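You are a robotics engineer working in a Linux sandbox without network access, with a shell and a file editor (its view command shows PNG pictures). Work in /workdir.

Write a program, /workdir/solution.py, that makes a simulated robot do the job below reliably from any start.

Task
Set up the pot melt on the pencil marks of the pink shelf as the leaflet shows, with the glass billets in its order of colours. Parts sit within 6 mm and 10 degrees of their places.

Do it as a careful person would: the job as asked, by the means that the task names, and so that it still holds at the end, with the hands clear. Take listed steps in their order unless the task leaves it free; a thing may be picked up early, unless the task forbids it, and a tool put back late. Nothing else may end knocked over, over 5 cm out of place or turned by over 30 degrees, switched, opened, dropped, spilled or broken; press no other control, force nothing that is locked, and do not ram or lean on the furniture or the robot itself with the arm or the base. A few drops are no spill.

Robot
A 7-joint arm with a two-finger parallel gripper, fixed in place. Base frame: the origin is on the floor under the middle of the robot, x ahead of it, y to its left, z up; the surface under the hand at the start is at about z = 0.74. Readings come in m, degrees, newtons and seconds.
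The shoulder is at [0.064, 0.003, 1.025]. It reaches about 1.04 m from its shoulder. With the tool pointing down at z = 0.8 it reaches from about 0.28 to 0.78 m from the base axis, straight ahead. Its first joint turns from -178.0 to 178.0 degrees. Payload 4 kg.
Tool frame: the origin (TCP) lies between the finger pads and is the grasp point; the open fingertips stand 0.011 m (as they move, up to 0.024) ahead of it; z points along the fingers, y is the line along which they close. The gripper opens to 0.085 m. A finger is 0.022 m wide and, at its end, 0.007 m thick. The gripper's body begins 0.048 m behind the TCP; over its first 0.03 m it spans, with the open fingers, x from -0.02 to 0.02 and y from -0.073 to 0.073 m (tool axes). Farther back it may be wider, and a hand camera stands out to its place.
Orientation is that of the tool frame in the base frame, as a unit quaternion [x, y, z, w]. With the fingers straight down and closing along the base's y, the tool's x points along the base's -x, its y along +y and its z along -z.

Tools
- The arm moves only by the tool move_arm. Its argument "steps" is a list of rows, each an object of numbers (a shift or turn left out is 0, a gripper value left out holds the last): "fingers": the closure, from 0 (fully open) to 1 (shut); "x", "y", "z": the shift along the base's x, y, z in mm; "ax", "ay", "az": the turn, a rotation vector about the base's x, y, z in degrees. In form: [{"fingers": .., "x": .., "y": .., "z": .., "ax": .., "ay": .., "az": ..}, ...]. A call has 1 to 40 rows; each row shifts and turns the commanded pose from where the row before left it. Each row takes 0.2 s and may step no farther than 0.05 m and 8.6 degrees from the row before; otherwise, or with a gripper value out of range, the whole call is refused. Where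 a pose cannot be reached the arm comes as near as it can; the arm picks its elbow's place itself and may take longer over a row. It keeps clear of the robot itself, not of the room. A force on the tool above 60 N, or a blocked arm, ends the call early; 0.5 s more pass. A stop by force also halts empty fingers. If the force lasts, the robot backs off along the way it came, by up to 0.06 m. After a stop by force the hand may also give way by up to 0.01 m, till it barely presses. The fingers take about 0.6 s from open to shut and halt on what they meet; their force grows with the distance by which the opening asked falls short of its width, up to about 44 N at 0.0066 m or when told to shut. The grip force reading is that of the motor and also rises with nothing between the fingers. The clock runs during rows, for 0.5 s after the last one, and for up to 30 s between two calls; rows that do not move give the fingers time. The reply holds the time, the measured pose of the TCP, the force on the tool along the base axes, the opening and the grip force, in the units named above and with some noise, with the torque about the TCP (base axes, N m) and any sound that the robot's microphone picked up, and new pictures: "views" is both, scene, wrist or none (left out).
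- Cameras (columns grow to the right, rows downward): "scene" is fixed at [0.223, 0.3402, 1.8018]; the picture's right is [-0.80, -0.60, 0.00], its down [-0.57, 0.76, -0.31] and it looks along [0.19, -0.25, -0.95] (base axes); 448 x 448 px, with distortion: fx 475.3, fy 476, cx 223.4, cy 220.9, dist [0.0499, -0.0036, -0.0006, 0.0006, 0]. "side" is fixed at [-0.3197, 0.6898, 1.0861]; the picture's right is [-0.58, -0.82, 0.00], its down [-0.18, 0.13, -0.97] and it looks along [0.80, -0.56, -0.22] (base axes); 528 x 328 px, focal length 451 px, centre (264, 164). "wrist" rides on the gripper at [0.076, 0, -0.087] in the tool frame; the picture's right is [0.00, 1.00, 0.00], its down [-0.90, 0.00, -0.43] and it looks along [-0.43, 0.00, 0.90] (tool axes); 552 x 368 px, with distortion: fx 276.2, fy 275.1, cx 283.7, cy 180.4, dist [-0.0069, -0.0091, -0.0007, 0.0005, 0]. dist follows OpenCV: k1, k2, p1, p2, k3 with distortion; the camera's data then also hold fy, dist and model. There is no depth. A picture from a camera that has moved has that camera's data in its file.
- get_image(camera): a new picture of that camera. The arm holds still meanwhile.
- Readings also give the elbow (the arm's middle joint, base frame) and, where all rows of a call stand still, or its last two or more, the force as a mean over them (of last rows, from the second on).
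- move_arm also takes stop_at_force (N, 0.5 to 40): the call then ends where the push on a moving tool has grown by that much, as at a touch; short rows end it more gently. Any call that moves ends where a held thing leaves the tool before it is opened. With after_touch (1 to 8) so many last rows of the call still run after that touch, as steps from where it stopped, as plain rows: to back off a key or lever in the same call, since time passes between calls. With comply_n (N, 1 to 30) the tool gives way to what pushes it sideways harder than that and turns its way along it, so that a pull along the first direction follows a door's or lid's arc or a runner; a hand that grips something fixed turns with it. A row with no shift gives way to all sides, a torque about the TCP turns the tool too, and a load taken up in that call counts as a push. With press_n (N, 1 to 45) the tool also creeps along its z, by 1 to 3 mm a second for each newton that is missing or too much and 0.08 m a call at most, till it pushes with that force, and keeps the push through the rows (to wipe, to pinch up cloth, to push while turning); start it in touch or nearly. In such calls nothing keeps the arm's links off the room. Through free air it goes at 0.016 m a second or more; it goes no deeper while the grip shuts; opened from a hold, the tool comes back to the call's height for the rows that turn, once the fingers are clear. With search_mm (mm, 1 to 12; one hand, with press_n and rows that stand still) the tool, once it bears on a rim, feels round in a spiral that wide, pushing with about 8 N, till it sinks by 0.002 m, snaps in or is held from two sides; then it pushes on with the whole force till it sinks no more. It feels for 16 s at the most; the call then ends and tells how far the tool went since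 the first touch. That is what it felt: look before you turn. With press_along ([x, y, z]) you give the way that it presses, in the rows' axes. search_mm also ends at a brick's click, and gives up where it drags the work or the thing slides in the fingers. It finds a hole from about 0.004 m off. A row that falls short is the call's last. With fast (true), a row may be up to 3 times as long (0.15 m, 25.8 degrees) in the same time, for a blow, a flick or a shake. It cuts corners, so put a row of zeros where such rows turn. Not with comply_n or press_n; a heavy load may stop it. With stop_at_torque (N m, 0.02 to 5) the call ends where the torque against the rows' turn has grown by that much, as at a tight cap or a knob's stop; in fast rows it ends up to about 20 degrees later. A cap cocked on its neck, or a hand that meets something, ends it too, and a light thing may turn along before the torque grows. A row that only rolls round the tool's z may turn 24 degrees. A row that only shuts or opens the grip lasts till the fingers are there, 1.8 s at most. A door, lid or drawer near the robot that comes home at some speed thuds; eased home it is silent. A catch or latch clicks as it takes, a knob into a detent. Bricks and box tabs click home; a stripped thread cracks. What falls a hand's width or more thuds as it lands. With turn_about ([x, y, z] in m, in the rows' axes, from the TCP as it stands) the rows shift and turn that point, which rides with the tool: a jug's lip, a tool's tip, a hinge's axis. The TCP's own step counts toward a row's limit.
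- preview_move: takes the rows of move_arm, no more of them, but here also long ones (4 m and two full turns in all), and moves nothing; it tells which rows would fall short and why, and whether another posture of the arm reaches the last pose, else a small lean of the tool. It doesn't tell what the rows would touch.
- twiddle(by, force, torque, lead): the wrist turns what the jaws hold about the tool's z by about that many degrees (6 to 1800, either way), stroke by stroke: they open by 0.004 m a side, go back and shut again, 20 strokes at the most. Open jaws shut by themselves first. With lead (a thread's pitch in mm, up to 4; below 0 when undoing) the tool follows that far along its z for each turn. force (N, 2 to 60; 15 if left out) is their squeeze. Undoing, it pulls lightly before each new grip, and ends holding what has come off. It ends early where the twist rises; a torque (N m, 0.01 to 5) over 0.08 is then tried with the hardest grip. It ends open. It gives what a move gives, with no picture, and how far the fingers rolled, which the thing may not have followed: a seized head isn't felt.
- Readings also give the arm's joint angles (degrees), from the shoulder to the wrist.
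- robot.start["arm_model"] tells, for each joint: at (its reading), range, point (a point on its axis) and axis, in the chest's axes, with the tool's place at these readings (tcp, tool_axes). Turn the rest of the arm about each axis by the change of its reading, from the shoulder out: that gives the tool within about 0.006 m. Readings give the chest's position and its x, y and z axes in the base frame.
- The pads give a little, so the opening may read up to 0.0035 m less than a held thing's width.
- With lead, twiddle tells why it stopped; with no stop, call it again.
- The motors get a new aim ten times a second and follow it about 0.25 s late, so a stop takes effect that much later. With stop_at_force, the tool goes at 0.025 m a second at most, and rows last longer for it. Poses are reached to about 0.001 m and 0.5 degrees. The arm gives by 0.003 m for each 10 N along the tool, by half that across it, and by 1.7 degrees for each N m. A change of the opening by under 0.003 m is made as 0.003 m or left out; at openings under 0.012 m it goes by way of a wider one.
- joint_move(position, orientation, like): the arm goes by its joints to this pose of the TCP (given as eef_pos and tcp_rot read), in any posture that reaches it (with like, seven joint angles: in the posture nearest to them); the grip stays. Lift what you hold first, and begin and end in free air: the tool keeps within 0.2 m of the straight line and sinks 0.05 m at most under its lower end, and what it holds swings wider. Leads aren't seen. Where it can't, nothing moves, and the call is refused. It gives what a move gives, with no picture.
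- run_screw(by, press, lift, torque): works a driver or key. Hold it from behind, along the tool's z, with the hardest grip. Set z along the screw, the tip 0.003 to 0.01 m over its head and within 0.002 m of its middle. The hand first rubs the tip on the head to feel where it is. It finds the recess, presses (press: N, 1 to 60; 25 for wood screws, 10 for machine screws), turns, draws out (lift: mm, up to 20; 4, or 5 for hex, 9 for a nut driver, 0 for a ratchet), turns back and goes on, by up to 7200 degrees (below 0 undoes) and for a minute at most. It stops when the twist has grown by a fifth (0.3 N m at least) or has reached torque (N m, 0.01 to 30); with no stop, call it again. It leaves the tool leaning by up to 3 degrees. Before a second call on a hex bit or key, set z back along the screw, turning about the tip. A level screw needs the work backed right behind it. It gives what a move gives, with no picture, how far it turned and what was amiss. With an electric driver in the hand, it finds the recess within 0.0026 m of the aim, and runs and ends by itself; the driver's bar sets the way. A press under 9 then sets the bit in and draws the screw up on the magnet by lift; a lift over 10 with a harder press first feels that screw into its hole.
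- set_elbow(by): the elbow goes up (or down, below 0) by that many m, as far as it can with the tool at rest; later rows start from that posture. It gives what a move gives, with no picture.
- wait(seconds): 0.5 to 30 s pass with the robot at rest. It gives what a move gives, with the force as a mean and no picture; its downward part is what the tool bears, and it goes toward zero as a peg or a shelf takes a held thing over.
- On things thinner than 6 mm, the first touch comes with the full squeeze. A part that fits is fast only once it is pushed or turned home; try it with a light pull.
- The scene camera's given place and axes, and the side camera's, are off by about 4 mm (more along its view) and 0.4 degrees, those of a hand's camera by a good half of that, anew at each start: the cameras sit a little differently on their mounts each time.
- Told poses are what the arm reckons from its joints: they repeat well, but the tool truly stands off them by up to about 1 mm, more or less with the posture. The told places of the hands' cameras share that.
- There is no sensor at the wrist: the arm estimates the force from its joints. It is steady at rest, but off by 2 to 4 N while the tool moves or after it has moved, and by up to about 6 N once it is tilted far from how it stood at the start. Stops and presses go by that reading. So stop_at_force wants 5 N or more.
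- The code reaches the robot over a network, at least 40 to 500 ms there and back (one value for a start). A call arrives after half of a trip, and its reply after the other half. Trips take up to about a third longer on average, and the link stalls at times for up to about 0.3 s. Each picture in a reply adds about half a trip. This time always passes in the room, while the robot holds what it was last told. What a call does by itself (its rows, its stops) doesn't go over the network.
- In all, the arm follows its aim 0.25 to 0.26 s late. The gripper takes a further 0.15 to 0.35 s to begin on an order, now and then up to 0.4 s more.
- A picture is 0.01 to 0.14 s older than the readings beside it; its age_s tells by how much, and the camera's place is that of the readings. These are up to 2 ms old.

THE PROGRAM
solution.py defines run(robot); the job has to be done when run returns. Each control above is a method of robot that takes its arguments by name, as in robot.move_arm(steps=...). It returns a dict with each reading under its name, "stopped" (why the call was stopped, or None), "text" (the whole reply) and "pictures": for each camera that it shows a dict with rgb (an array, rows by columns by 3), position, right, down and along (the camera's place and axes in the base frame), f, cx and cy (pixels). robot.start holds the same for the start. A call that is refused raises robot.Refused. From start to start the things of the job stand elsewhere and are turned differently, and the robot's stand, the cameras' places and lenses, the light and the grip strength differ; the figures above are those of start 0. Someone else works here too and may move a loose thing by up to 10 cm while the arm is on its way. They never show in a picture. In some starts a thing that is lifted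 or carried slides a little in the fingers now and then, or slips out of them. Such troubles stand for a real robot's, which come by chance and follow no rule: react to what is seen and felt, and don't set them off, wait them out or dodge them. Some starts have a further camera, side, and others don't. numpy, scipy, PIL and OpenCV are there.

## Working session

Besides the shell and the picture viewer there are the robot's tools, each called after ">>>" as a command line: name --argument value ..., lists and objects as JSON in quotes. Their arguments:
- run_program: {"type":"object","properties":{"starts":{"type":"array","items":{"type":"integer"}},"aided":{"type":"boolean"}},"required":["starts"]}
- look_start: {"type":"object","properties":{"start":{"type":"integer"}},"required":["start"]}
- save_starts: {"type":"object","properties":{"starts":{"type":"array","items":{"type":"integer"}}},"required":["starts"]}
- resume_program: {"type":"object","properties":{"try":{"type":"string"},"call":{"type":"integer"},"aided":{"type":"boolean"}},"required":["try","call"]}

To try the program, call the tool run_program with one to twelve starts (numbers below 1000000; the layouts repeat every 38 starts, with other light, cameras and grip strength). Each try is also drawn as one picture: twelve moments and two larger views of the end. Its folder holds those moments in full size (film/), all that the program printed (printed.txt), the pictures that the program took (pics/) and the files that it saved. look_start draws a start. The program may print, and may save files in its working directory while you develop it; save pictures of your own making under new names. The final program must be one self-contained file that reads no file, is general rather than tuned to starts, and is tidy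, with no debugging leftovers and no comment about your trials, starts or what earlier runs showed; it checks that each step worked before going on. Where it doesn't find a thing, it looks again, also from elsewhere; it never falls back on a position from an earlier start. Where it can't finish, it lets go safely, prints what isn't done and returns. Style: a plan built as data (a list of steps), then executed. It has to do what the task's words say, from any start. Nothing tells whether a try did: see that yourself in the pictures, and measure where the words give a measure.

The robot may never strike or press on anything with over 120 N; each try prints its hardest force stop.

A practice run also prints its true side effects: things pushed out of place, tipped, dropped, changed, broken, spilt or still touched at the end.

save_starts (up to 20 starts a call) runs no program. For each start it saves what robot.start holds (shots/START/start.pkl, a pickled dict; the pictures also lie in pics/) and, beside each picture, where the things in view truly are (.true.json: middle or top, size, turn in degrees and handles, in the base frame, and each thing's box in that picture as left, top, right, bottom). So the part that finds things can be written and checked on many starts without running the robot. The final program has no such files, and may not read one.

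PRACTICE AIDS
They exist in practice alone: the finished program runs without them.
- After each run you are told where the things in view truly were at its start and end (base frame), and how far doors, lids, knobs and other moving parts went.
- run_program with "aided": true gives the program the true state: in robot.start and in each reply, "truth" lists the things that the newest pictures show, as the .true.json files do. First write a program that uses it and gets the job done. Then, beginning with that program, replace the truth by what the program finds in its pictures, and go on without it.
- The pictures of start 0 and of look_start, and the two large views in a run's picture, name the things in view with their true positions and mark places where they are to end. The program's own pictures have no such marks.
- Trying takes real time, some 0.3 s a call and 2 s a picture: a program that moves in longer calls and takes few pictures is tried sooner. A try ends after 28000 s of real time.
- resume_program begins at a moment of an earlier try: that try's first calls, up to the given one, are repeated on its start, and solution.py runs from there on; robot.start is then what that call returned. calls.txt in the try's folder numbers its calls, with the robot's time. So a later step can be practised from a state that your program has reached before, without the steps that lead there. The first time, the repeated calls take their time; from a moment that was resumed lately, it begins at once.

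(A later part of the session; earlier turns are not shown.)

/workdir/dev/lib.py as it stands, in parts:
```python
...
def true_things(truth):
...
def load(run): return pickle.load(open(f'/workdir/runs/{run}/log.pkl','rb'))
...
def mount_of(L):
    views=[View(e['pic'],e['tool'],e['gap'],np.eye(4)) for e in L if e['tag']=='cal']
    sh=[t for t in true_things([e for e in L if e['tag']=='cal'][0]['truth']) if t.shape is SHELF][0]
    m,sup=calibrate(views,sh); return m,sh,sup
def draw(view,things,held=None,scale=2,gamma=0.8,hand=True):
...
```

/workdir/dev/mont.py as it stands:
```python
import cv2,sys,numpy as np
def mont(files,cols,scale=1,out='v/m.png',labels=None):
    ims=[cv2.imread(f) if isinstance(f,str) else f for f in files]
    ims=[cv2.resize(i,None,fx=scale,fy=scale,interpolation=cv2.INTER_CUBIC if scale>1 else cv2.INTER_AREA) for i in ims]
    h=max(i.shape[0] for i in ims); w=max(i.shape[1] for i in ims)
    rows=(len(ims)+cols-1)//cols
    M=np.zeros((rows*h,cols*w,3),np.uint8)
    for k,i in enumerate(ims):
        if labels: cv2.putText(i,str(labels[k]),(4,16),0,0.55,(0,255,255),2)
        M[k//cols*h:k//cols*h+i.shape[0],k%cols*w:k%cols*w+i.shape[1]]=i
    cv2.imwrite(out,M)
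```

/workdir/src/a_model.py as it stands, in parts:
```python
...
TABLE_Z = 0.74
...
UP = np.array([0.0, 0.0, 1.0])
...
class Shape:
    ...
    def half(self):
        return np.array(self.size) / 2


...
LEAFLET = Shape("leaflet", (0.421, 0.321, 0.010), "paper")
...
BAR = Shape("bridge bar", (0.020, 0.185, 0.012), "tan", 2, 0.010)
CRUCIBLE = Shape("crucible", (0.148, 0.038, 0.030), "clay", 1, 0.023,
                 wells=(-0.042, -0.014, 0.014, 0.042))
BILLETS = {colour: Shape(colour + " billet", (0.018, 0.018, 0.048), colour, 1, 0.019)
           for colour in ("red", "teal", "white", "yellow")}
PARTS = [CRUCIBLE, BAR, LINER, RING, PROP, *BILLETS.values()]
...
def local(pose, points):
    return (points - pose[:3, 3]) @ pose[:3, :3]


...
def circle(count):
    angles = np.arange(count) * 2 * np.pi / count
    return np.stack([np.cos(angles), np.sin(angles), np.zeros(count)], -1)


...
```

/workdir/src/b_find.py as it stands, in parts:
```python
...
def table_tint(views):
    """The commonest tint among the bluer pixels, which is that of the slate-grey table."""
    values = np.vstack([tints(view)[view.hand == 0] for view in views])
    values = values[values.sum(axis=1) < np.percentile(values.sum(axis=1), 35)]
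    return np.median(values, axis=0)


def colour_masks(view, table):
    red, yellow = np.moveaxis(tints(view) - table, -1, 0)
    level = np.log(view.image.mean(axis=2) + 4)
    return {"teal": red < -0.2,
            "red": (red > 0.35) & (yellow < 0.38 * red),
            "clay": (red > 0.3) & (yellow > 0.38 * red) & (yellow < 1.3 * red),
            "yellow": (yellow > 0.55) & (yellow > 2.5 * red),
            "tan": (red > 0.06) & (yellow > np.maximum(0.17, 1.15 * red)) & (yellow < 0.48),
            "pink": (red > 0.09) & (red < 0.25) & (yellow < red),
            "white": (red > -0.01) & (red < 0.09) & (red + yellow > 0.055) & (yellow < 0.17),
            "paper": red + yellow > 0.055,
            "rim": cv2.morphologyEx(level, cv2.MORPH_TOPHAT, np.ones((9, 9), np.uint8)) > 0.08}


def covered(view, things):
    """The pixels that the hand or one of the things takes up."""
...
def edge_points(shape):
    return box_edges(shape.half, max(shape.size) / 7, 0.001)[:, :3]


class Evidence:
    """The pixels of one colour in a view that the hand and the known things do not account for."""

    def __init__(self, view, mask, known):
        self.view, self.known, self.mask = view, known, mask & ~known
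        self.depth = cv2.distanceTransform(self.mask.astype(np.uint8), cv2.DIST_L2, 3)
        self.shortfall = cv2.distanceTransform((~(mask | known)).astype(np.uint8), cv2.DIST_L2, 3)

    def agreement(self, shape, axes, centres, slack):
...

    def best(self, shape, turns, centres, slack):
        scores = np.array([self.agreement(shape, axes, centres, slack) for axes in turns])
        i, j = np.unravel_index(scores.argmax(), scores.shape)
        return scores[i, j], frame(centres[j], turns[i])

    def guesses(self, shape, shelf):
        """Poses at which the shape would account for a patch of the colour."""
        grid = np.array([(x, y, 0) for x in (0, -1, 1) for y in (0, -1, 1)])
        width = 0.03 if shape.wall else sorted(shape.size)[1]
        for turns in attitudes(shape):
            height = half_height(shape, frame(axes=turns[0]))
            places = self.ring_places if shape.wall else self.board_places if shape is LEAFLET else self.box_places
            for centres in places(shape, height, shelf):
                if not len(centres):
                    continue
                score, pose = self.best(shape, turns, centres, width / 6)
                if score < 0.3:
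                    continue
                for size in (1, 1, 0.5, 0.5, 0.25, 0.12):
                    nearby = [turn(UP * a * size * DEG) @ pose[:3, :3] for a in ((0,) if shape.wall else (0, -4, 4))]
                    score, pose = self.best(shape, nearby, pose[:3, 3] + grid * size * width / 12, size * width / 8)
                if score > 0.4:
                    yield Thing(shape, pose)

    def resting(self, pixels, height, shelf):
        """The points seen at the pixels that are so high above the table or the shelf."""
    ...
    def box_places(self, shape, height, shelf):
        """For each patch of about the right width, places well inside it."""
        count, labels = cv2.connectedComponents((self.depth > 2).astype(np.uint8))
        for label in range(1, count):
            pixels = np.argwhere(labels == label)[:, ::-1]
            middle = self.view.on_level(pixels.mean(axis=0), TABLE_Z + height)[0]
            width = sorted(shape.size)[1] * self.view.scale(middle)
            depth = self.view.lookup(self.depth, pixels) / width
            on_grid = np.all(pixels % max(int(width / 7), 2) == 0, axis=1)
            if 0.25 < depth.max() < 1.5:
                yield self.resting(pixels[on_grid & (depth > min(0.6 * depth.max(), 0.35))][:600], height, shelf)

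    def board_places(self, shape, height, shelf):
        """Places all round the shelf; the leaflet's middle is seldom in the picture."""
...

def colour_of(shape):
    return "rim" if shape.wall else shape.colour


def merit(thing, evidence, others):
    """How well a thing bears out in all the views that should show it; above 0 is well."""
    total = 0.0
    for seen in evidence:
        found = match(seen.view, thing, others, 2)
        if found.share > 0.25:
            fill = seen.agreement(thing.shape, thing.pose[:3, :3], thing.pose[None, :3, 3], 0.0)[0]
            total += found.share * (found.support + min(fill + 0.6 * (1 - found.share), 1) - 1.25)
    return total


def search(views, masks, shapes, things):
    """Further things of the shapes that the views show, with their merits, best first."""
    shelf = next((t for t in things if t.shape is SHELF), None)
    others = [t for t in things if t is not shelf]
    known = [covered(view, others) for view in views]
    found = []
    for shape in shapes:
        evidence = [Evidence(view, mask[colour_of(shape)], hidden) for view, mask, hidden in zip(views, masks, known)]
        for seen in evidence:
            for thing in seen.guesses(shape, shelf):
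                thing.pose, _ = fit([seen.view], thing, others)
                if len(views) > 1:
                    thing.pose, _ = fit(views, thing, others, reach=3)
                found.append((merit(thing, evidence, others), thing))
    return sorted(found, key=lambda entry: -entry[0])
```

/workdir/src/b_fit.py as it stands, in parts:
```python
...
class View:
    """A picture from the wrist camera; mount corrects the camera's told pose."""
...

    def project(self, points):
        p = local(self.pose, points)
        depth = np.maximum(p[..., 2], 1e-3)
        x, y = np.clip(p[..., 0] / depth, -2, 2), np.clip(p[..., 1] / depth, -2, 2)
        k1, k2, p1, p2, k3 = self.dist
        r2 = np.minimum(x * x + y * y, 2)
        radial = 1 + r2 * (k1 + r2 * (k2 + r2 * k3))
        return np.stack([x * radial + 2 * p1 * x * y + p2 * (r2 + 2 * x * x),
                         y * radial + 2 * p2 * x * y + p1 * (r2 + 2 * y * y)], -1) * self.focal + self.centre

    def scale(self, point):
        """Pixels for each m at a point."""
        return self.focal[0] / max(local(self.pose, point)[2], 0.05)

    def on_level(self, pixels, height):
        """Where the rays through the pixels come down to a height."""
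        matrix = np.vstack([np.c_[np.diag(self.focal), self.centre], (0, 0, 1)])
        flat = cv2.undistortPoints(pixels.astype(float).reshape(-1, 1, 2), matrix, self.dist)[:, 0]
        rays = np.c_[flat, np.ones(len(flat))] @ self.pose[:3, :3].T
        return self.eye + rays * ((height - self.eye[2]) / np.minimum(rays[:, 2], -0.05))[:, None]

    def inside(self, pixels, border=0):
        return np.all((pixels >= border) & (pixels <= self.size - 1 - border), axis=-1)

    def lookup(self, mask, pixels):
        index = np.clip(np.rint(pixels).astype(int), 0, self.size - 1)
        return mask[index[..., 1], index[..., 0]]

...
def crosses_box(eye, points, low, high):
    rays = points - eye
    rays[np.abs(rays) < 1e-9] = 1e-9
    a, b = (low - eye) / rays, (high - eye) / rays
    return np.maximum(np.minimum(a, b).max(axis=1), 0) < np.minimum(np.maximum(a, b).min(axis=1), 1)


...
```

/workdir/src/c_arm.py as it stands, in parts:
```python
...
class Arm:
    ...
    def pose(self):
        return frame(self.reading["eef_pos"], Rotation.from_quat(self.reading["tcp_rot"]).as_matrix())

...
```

```bash
cd /workdir && python - <<'EOF'
p='src/b_fit.py'; s=open(p).read()
old=s[s.index("    def project(self"):s.index("    def scale(self")]
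new='''    def through_lens(self, slopes):
        x, y = slopes[..., 0], slopes[..., 1]
        k1, k2, p1, p2, k3 = self.dist
        r2 = np.minimum(x * x + y * y, 2)
        radial = 1 + r2 * (k1 + r2 * (k2 + r2 * k3))
        return np.stack([x * radial + 2 * p1 * x * y + p2 * (r2 + 2 * x * x),
                         y * radial + 2 * p2 * x * y + p1 * (r2 + 2 * y * y)], -1) * self.focal + self.centre

    def project(self, points):
        p = local(self.pose, points)
        return self.through_lens(np.clip(p[..., :2] / np.maximum(p[..., 2:], 1e-3), -2, 2))

'''
s=s.replace(old,new)
old=s[s.index("        matrix = np.vstack([np.c_"):s.index("        return self.eye + rays")]
new='''        slopes = (pixels - self.centre) / self.focal
        for _ in range(3):
            slopes = slopes + (pixels - self.through_lens(slopes)) / self.focal
        rays = np.c_[slopes, np.ones(len(slopes))] @ self.pose[:3, :3].T
'''
s=s.replace(old,new)
open(p,'w').write(s)
p='src/b_find.py'; s=open(p).read()
s=s.replace("self.view.on_level(pixels.mean(axis=0), TABLE_Z + height)[0]","self.view.on_level(pixels, TABLE_Z + height).mean(axis=0)")
open(p,'w').write(s)
EOF
cd dev; export OMP_NUM_THREADS=1; python t8.py & python t8.py 1 > o1.txt; wait; cat o1.txt
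```

```text
  missed leaflet 007_start0 0 [0.17 0.55 0.5 ]
  missed prop 007_start0 0 [0.   0.27 0.  ]
  missed white billet 007_start0 0 [0.   0.28 0.  ]
  missed leaflet 008_start10 0 [0.37 0.71 0.35]
  missed red billet 008_start10 0 [0. 0. 0.]
  missed leaflet 008_start14 0 [0.29 0.51 0.22]
  missed red billet 008_start14 0 [0.   0.58 0.38]
  missed leaflet 008_start17 0 [0.24 0.42 0.14]
  missed leaflet 008_start2 0 [0.24 0.42 0.12]
  missed leaflet 008_start21 0 [0.19 0.55 0.36]
  missed leaflet 008_start23 0 [0.38 0.65 0.34]
  missed leaflet 008_start3 0 [0.01 0.43 0.36]
  missed leaflet 008_start5 0 [0.21 0.4  0.13]
shelf 9 t 0.078 min [0.03 0.2  0.  ] med [0.37 1.   0.  ] max [0.57 2.9  0.  ]
     bad [(-1.43, 55.8, 26.0, '21', 0.0), (-1.61, 66.5, 37.0, '3', 0.0), (-1.75, 59.8, 39.0, '5', 0.0), (-1.84, 87.0, 18.0, '21', 0.0)]
leaflet 1 t 0.479 min [0 0 0] med [0. 0. 0.] max [0 0 0]
     bad [(-0.22, 338.4, 92.0, '0', 0.0), (-0.3, 279.8, 44.0, '0', 0.0), (-0.35, 525.7, 63.0, '2', 0.0), (-0.39, 309.9, 78.0, '14', 0.0), (-0.41, 380.1, 83.0, '17', 0.0), (-0.45, 275.7, 95.0, '23', 0.0)]
crucible 9 t 0.096 min [-0.09  0.4   0.  ] med [0.67 1.3  0.  ] max [0.92 1.8  1.  ]
     bad [(-0.4, 42.5, 0.0, '17', 0.0)]
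bridge bar 18 t 0.475 min [-0.11  0.4   0.  ] med [0.68 1.25 0.  ] max [1.01 3.1  1.  ]
     bad [(0.16, 612.2, 13.0, '2', 0.0), (0.15, 547.5, 75.0, '21', 0.0), (0.12, 638.2, 18.0, '14', 0.0), (0.05, 31.4, 0.0, '14', 0.0), (0.03, 501.4, 77.0, '23', 0.0), (0.02, 607.0, 85.0, '21', 0.0)]
fibre liner 9 t 0.153 min [0.35 0.2  1.  ] med [0.58 1.   3.  ] max [0.75 2.6  5.  ]
     bad [(0.24, 542.6, 2.0, '10', 0.0), (0.23, 454.4, 5.0, '17', 0.0), (0.16, 533.7, 2.0, '14', 0.0), (0.16, 507.6, 3.0, '21', 0.0), (0.11, 472.5, 1.0, '23', 0.0), (0.04, 532.4, 4.0, '0', 0.0)]
steel ring 9 t 0.152 min [0.44 0.6  1.  ] med [0.74 1.   2.  ] max [1.21 4.1  4.  ]
     bad [(0.26, 506.4, 4.0, '21', 0.0), (0.16, 536.8, 3.0, '10', 0.0), (0.07, 446.7, 4.0, '17', 0.0), (0.06, 526.3, 1.0, '14', 0.0), (0.06, 442.3, 1.0, '3', 0.0), (0.02, 529.8, 1.0, '0', 0.0)]
prop 35 t 0.438 min [-0.14  0.3   0.  ] med [0.49 1.   1.  ] max [0.96 4.3  7.  ]
     bad [(0.23, 445.7, 96.0, '2', 0.0), (0.23, 398.6, 43.0, '3', 0.0), (0.22, 566.8, 0.0, '0', 0.0), (0.2, 439.0, 90.0, '23', 0.0), (0.17, 520.3, 38.0, '10', 0.0), (0.15, 372.3, 40.0, '21', 0.0)]
red billet 7 t 0.073 min [0.19 0.7  0.  ] med [0.51 1.2  4.  ] max [0.9 4.6 8. ]
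     bad [(0.33, 1.9, 40.0, '14', 0.0)]
teal billet 9 t 0.09 min [0.36 0.1  1.  ] med [0.55 0.8  4.  ] max [ 0.99  2.   11.  ]
     bad [(0.05, 1391.5, 41.0, '2', 0.0), (0.0, 1196.5, 92.0, '21', 0.0)]
white billet 8 t 0.769 min [0.21 0.7  2.  ] med [0.52 1.35 5.5 ] max [ 0.88  2.5  13.  ]
     bad [(0.36, 473.7, 32.0, '2', 0.0), (0.28, 457.3, 95.0, '2', 0.0), (0.28, 487.9, 94.0, '2', 0.0), (0.23, 396.0, 12.0, '2', 0.0), (0.23, 494.7, 92.0, '2', 0.0), (0.21, 468.4, 42.0, '21', 0.0)]
yellow billet 9 t 0.097 min [0.05 0.3  0.  ] med [0.58 1.6  2.  ] max [0.84 4.4  6.  ]
     bad []
  missed red billet 007_start0 1 [0.71]
  missed leaflet 008_start10 1 [0.71]
  missed bridge bar 008_start14 0 [1.]
  missed crucible 008_start17 2 [1.]
  missed bridge bar 008_start23 2 [0.88]
  missed red billet 008_start23 2 [1.]
leaflet 1 t 0.158 min [0 0 0] med [0. 0. 0.] max [0 0 0]
     bad [(0.0, 336.9, 92.0, '0', 0.0), (-0.1, 280.0, 44.0, '0', 2.0), (-0.16, 383.1, 83.0, '17', 2.0), (-0.21, 369.7, 57.0, '21', 0.0), (-0.22, 275.7, 95.0, '23', 2.0), (-0.23, 348.4, 47.0, '14', 2.0)]
bridge bar 32 t 0.136 min [0.16 0.4  0.  ] med [0.41 1.3  0.  ] max [0.55 3.8  1.  ]
     bad [(0.43, 7.2, 0.0, '23', 2.0), (0.28, 32.1, 0.0, '14', 0.0), (0.17, 612.4, 13.0, '2', 0.0), (0.13, 547.1, 75.0, '21', 0.0), (0.1, 638.5, 18.0, '14', 0.0), (0.02, 608.1, 84.0, '21', 0.0)]
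fibre liner 13 t 0.036 min [0.12 0.4  1.  ] med [0.46 1.1  3.  ] max [0.69 2.6  5.  ]
     bad [(0.33, 512.1, 4.0, '5', 1.0), (0.27, 506.4, 3.0, '21', 1.0), (0.24, 501.3, 5.0, '2', 1.0), (0.24, 443.4, 1.0, '3', 1.0), (0.23, 455.7, 5.0, '17', 0.0), (0.22, 446.0, 5.0, '17', 1.0)]
steel ring 17 t 0.035 min [0.  0.1 1. ] med [0.46 1.4  2.  ] max [0.71 3.9  4.  ]
     bad [(0.28, 506.2, 4.0, '21', 2.0), (0.18, 512.1, 2.0, '5', 2.0), (0.17, 536.7, 3.0, '10', 2.0), (0.17, 499.3, 4.0, '2', 2.0), (0.14, 508.2, 4.0, '2', 1.0), (0.13, 522.8, 2.0, '5', 1.0)]
prop 58 t 0.097 min [0.16 0.2  0.  ] med [0.38 1.1  1.  ] max [0.54 6.5  9.  ]
     bad [(0.23, 566.9, 0.0, '0', 0.0), (0.23, 398.6, 42.0, '3', 0.0), (0.21, 438.9, 90.0, '23', 0.0), (0.2, 447.8, 96.0, '2', 0.0), (0.17, 520.4, 38.0, '10', 0.0), (0.15, 372.3, 40.0, '21', 0.0)]
teal billet 15 t 0.02 min [0.14 0.1  0.  ] med [0.46 1.   3.  ] max [ 0.58  3.4  12.  ]
     bad [(0.05, 1391.5, 45.0, '2', 0.0), (0.0, 1196.9, 91.0, '21', 0.0), (-0.04, 15.7, 21.0, '0', 0.0)]
white billet 12 t 0.188 min [0.2 0.4 1. ] med [0.4  1.45 4.5 ] max [ 0.54  2.5  13.  ]
     bad [(0.36, 473.7, 32.0, '2', 2.0), (0.3, 457.6, 95.0, '2', 1.0), (0.27, 487.7, 94.0, '2', 2.0), (0.24, 222.7, 9.0, '3', 1.0), (0.21, 452.2, 24.0, '2', 2.0), (0.21, 495.3, 92.0, '2', 2.0)]
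yellow billet 19 t 0.02 min [0.15 0.4  0.  ] med [0.34 1.3  2.  ] max [0.44 3.7  7.  ]
     bad []
shelf 10 t 0.02 min [0.06 0.3  0.  ] med [0.21 1.05 0.  ] max [0.55 4.   1.  ]
     bad [(-0.11, 67.3, 39.0, '3', 0.0), (-0.28, 86.8, 19.0, '21', 0.0), (-0.33, 57.2, 25.0, '21', 2.0), (-0.4, 59.8, 38.0, '5', 2.0)]
red billet 11 t 0.016 min [0.34 0.4  0.  ] med [0.41 1.7  3.  ] max [ 0.5  4.6 10. ]
     bad [(0.17, 2.1, 39.0, '14', 1.0), (0.15, 1.5, 17.0, '23', 2.0), (0.09, 5.5, 21.0, '0', 1.0), (-0.12, 8.7, 34.0, '14', 2.0)]
crucible 16 t 0.024 min [0.2 0.5 0. ] med [0.39 1.25 0.  ] max [0.5 3.8 1. ]
     bad [(-0.08, 43.2, 0.0, '17', 2.0)]
```

```bash
cd /workdir && python - <<'EOF'
p='src/b_find.py'; s=open(p).read()
old=s[s.index("class Evidence:"):s.index("    def best(self")]
new='''def reach_of(mask):
    """For each pixel, how far it lies outside the mask."""
    return cv2.distanceTransform((~mask).astype(np.uint8), cv2.DIST_L2, 3)


class Evidence:
    """The pixels of a shape's colour in a view that the hand and the known things do not account for."""

    def __init__(self, view, masks, shape, known):
        self.view, self.shape, self.known = view, shape, known
        self.mask = masks["rim" if shape.wall else shape.colour] & ~known
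        self.depth = reach_of(~self.mask)
        self.shortfall = np.maximum(reach_of(self.mask | known) - 0.5, 0)
        ground = masks["table"] | (masks["pink"] & (shape in PARTS))
        self.surplus = self.depth if shape.wall else np.maximum(reach_of(ground | known) - 3.5, 0)

    def misses(self, axes, centres, slack):
        """For each centre, how far points on the shape are off its colour, and points on its
        outline off the ground: two arrays of 0 to 1, with NaN for points out of sight."""
        view, shape, middle = self.view, self.shape, centres.mean(axis=0)
        if shape.wall:
            rim, radius = circle(40), shape.half[0] - shape.wall / 2
            inner, *outer = (rim * (radius + d) + UP * shape.half[2] for d in (0, -0.007, 0.007))
            outer = np.vstack(outer)
        else:
            inner, eye, core = edge_points(shape), (view.eye - middle) @ axes, shape.half - 2e-4
            outer = inner[~crosses_box(eye, 2 * inner - eye, -core, core)]
        for points, excess in ((inner, self.shortfall), (outer, self.surplus)):
            pixels = view.project(centres[:, None] + points @ axes.T)
            miss = np.minimum(view.lookup(excess, pixels) / (1.5 + slack * view.scale(middle)), 1)
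            yield np.where(view.lookup(self.known, pixels) | ~view.inside(pixels), np.nan, miss)

    def agreement(self, axes, centres, slack):
        return 1 - sum(np.nan_to_num(miss, nan=0.4).mean(axis=1) for miss in self.misses(axes, centres, slack))

    def fill(self, pose):
        """1 if what is in sight of the shape at this pose is just a patch of its colour."""
        return 1 - sum(np.nansum(miss) / max(np.isfinite(miss).sum(), 1)
                       for miss in self.misses(pose[:3, :3], pose[None, :3, 3], 0.0))

'''
s=s.replace(old,new)
s=s.replace("def best(self, shape, turns, centres, slack):","def best(self, turns, centres, slack):").replace("self.agreement(shape, axes, centres, slack)","self.agreement(axes, centres, slack)")
s=s.replace("def guesses(self, shape, shelf):\n","def guesses(self, shelf):\n").replace("        grid = np.array([(x, y, 0) for x in (0, -1, 1) for y in (0, -1, 1)])\n        width","        shape, grid = self.shape, np.array([(x, y, 0) for x in (0, -1, 1) for y in (0, -1, 1)])\n        width")
s=s.replace("self.best(shape, ","self.best(").replace("if score < 0.3:","if score < 0.2:").replace("if score > 0.4:","if score > 0.3:")
s=s.replace('''            on_grid = np.all(pixels % max(int(width / 7), 2) == 0, axis=1)
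            if 0.25 < depth.max() < 1.5:
                yield self.resting(pixels[on_grid & (depth > min(0.6 * depth.max(), 0.35))][:600], height, shelf)
''','''            on_grid = np.all(pixels % max(int(width / 7), 2) == 0, axis=1)
            pixels = pixels[on_grid & (depth > min(0.6 * depth.max(), 0.4))]
            if 0.25 < depth.max() < 1.5:
                yield self.resting(pixels[::1 + len(pixels) // 250], height, shelf)
''')
s=s.replace('''def colour_of(shape):
    return "rim" if shape.wall else shape.colour


''','')
s=s.replace('''            fill = seen.agreement(thing.shape, thing.pose[:3, :3], thing.pose[None, :3, 3], 0.0)[0]
            total += found.share * (found.support + min(fill + 0.6 * (1 - found.share), 1) - 1.25)
''','''            total += found.share * (found.support + seen.fill(thing.pose) - 1.4)
''')
s=s.replace("Evidence(view, mask[colour_of(shape)], hidden)","Evidence(view, mask, shape, hidden)").replace("seen.guesses(shape, shelf)","seen.guesses(shelf)")
s=s.replace('''            "paper": red + yellow > 0.055,''','''            "paper": red + yellow > 0.055,
            "table": (red + yellow < 0.055) & (red > -0.1),''')
open(p,'w').write(s)
EOF
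cd dev; export OMP_NUM_THREADS=1; python t8.py & python t8.py 1 > o1.txt; wait; cat o1.txt
```

```text
  missed leaflet 007_start0 0 [0.17 0.55 0.5 ]
  missed prop 007_start0 0 [0.   0.27 0.  ]
  missed white billet 007_start0 0 [0.   0.28 0.  ]
  missed leaflet 008_start10 0 [0.37 0.71 0.35]
  missed red billet 008_start10 0 [0. 0. 0.]
  missed leaflet 008_start14 0 [0.29 0.51 0.22]
  missed leaflet 008_start17 0 [0.24 0.42 0.14]
  missed leaflet 008_start2 0 [0.24 0.42 0.12]
  missed leaflet 008_start21 0 [0.19 0.55 0.36]
  missed leaflet 008_start23 0 [0.38 0.65 0.34]
  missed leaflet 008_start3 0 [0.01 0.43 0.36]
  missed leaflet 008_start5 0 [0.21 0.4  0.13]
shelf 9 t 0.073 min [-0.14  0.2   0.  ] med [0.06 1.   0.  ] max [0.28 2.9  0.  ]
     bad []
leaflet 1 t 0.516 min [0 0 0] med [0. 0. 0.] max [0 0 0]
     bad [(-0.62, 525.0, 61.0, '2', 0.0), (-0.71, 456.4, 55.0, '23', 0.0), (-0.8, 386.8, 84.0, '17', 0.0), (-0.83, 462.4, 61.0, '21', 0.0), (-0.88, 101.5, 26.0, '10', 0.0), (-0.88, 471.2, 73.0, '2', 0.0)]
crucible 9 t 0.098 min [-0.07  0.4   0.  ] med [0.46 1.3  0.  ] max [0.68 4.1  1.  ]
     bad [(-0.49, 35.1, 0.0, '17', 0.0)]
bridge bar 18 t 0.476 min [-0.7  0.4  0. ] med [0.4  1.25 0.  ] max [0.74 3.1  1.  ]
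     bad [(-0.13, 31.6, 0.0, '14', 0.0), (-0.31, 354.6, 1.0, '21', 0.0), (-0.37, 513.8, 77.0, '23', 0.0), (-0.42, 445.0, 89.0, '17', 0.0), (-0.43, 456.5, 87.0, '2', 0.0), (-0.45, 311.7, 3.0, '0', 0.0)]
fibre liner 9 t 0.165 min [0.2 0.2 1. ] med [0.42 1.   3.  ] max [0.54 2.6  5.  ]
     bad [(0.09, 542.6, 2.0, '10', 0.0), (0.02, 533.7, 2.0, '14', 0.0), (-0.04, 472.5, 1.0, '23', 0.0), (-0.11, 532.4, 4.0, '0', 0.0), (-0.15, 507.6, 3.0, '21', 0.0), (-0.23, 454.4, 5.0, '17', 0.0)]
steel ring 9 t 0.165 min [0.29 0.6  1.  ] med [0.58 1.   2.  ] max [0.91 4.1  4.  ]
     bad [(0.11, 506.4, 4.0, '21', 0.0), (0.02, 536.8, 3.0, '10', 0.0), (-0.08, 446.7, 4.0, '17', 0.0), (-0.13, 529.8, 1.0, '0', 0.0), (-0.21, 463.0, 2.0, '23', 0.0), (-0.24, 526.3, 1.0, '14', 0.0)]
prop 35 t 0.387 min [-0.58  0.3   0.  ] med [0.25 0.9  1.  ] max [0.63 4.3  6.  ]
     bad [(-0.15, 382.2, 35.0, '17', 0.0), (-0.21, 246.8, 8.0, '10', 0.0), (-0.22, 269.1, 1.0, '21', 0.0), (-0.24, 12.7, 9.0, '0', 0.0), (-0.24, 272.3, 92.0, '2', 0.0), (-0.34, 529.6, 90.0, '0', 0.0)]
red billet 8 t 0.08 min [0.18 0.6  0.  ] med [0.31 1.3  4.5 ] max [ 0.66  4.6  12.  ]
     bad []
teal billet 9 t 0.089 min [0.23 0.1  1.  ] med [0.55 0.8  4.  ] max [ 0.85  2.   11.  ]
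     bad []
white billet 8 t 0.77 min [0.23 0.7  2.  ] med [0.52 1.35 5.5 ] max [ 0.87  2.5  13.  ]
     bad [(0.44, 476.6, 28.0, '2', 0.0), (0.3, 499.5, 94.0, '2', 0.0), (0.27, 484.7, 28.0, '2', 0.0), (0.25, 405.0, 19.0, '2', 0.0), (0.23, 445.3, 25.0, '2', 0.0), (0.22, 423.7, 95.0, '2', 0.0)]
yellow billet 9 t 0.099 min [-0.36  0.3   1.  ] med [0.09 1.6  2.  ] max [0.19 4.5  6.  ]
     bad []
  missed bridge bar 007_start0 0 [0.84]
  missed red billet 007_start0 1 [0.71]
  missed leaflet 008_start10 1 [0.71]
  missed bridge bar 008_start14 0 [1.]
  missed crucible 008_start17 2 [1.]
  missed red billet 008_start23 1 [1.]
  missed bridge bar 008_start23 2 [0.88]
  missed red billet 008_start23 2 [1.]
leaflet 1 t 0.158 min [0 0 0] med [0. 0. 0.] max [0 0 0]
     bad [(-0.25, 389.9, 84.0, '17', 2.0), (-0.48, 38.1, 14.0, '0', 1.0), (-0.49, 186.0, 34.0, '0', 2.0), (-0.56, 315.2, 70.0, '14', 0.0), (-0.58, 469.9, 73.0, '2', 2.0), (-0.58, 451.6, 94.0, '3', 0.0)]
bridge bar 31 t 0.126 min [-0.01  0.4   0.  ] med [0.27 1.3  0.  ] max [0.44 3.8  1.  ]
     bad [(0.31, 7.2, 0.0, '23', 2.0), (0.16, 32.1, 0.0, '14', 0.0), (-0.15, 219.9, 58.0, '23', 1.0), (-0.16, 20.7, 0.0, '0', 0.0), (-0.23, 200.9, 20.0, '17', 1.0), (-0.26, 8.9, 50.0, '0', 2.0)]
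fibre liner 13 t 0.038 min [0.02 0.4  1.  ] med [0.36 1.1  3.  ] max [0.54 2.6  5.  ]
     bad [(0.2, 506.4, 3.0, '21', 1.0), (0.17, 511.8, 4.0, '5', 1.0), (0.16, 446.0, 5.0, '17', 1.0), (0.1, 501.3, 5.0, '2', 1.0), (0.09, 443.4, 1.0, '3', 1.0), (0.07, 455.7, 5.0, '17', 0.0)]
steel ring 17 t 0.037 min [0.  0.1 1. ] med [0.35 1.4  2.  ] max [0.56 3.9  4.  ]
     bad [(0.13, 506.2, 4.0, '21', 2.0), (0.03, 512.1, 2.0, '5', 2.0), (0.02, 536.7, 3.0, '10', 2.0), (0.02, 499.3, 4.0, '2', 2.0), (0.0, 454.9, 4.0, '17', 1.0), (-0.04, 505.2, 4.0, '2', 1.0)]
prop 56 t 0.086 min [-0.18  0.2   0.  ] med [0.23 1.05 1.  ] max [0.41 6.6  9.  ]
     bad [(-0.01, 2.9, 24.0, '0', 1.0), (-0.01, 15.5, 90.0, '0', 1.0), (-0.02, 3.8, 26.0, '14', 1.0), (-0.03, 20.1, 3.0, '3', 1.0), (-0.16, 382.3, 35.0, '17', 0.0), (-0.2, 13.4, 92.0, '17', 1.0)]
teal billet 15 t 0.02 min [-0.01  0.1   1.  ] med [0.35 1.   3.  ] max [ 0.53  3.5  12.  ]
     bad [(-0.26, 22.6, 90.0, '0', 0.0)]
white billet 12 t 0.182 min [0.27 0.4  0.  ] med [0.39 1.45 4.  ] max [ 0.51  2.5  13.  ]
     bad [(0.44, 476.6, 28.0, '2', 2.0), (0.3, 499.5, 94.0, '2', 2.0), (0.27, 484.7, 28.0, '2', 2.0), (0.25, 405.0, 19.0, '2', 1.0), (0.22, 477.1, 93.0, '2', 1.0), (0.22, 395.5, 91.0, '2', 1.0)]
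yellow billet 19 t 0.021 min [-0.03  0.4   0.  ] med [0.06 1.3  3.  ] max [0.22 3.6  7.  ]
     bad []
shelf 10 t 0.019 min [-0.09  0.3   0.  ] med [0.16 1.05 0.  ] max [0.47 4.   1.  ]
     bad []
red billet 10 t 0.017 min [0.19 0.4  0.  ] med [0.29 1.4  2.5 ] max [ 0.38  2.7  10.  ]
     bad [(0.36, 23.7, 90.0, '23', 1.0), (0.22, 24.6, 91.0, '0', 1.0), (0.16, 1.0, 20.0, '14', 1.0), (0.03, 1.5, 17.0, '23', 2.0), (-0.12, 15.2, 92.0, '14', 2.0)]
crucible 16 t 0.024 min [0.12 0.5  0.  ] med [0.29 1.25 0.  ] max [0.4 6.9 1. ]
     bad [(-0.18, 35.1, 0.0, '17', 2.0)]
```

```bash
cd /workdir/dev && cat > t9.py <<'EOF'
from lib import *
COL={'table':(60,60,60),'teal':(200,200,0),'red':(0,0,255),'clay':(0,100,200),'yellow':(0,255,255),'tan':(0,180,0),'pink':(255,100,255),'white':(255,255,255)}
ims=[]
for run,k,shape in (('008_start2',2,BILLETS['white']),('008_start14',0,BAR),('008_start17',2,CRUCIBLE),('008_start10',1,LEAFLET)):
    L=load(run); m,sh,_=mount_of(L)
    e=[e for e in L if e['tag']=='survey2'][k]; v=View(e['pic'],e['tool'],e['gap'],m); M=colour_masks(v,table_tint([v]))
    T=true_things(e['truth']); known=[sh]+[t for t in T if t.shape is LEAFLET and shape is not LEAFLET]
    G=search([v],[M],[shape],known); print([round(g[0],2) for g in G])
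    im=np.zeros(v.image.shape,np.uint8)
    for c in COL: im[M[c]]=COL[c]
    im[covered(v,known[1:])]//=2
    ims+=[draw(v,[g[1] for g in G[:4]],None,1.5),cv2.resize(im,None,fx=1.5,fy=1.5,interpolation=0)]
mont(ims,2,1,'../v/a.png')
EOF
python t9.py
```

```text
[np.float64(0.34), np.float64(0.33), np.float64(0.32), np.float64(0.31), np.float64(0.3), np.float64(0.29), np.float64(0.28), np.float64(0.26), np.float64(0.24), np.float64(0.22), np.float64(0.22), np.float64(0.21), np.float64(0.21), np.float64(0.2), np.float64(0.19), np.float64(0.19), np.float64(0.18), np.float64(0.14), np.float64(0.13), np.float64(0.12), np.float64(0.11), np.float64(0.08), np.float64(0.08), np.float64(0.07), np.float64(0.06), np.float64(0.06), np.float64(0.06), np.float64(0.04), np.float64(0.04), np.float64(0.03), np.float64(0.02), np.float64(0.01), np.float64(0.0), np.float64(-0.0), np.float64(-0.02), np.float64(-0.03), np.float64(-0.03), np.float64(-0.04), np.float64(-0.04), np.float64(-0.05), np.float64(-0.07), np.float64(-0.07), np.float64(-0.08), np.float64(-0.09), np.float64(-0.1), np.float64(-0.1), np.float64(-0.19), np.float64(-0.2), np.float64(-0.31), np.float64(-0.36), np.float64(-0.38), np.float64(-0.56), np.float64(-0.66)]
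[np.float64(0.16), np.float64(-0.0)]
[np.float64(-0.18)]
[np.float64(-0.91)]
```

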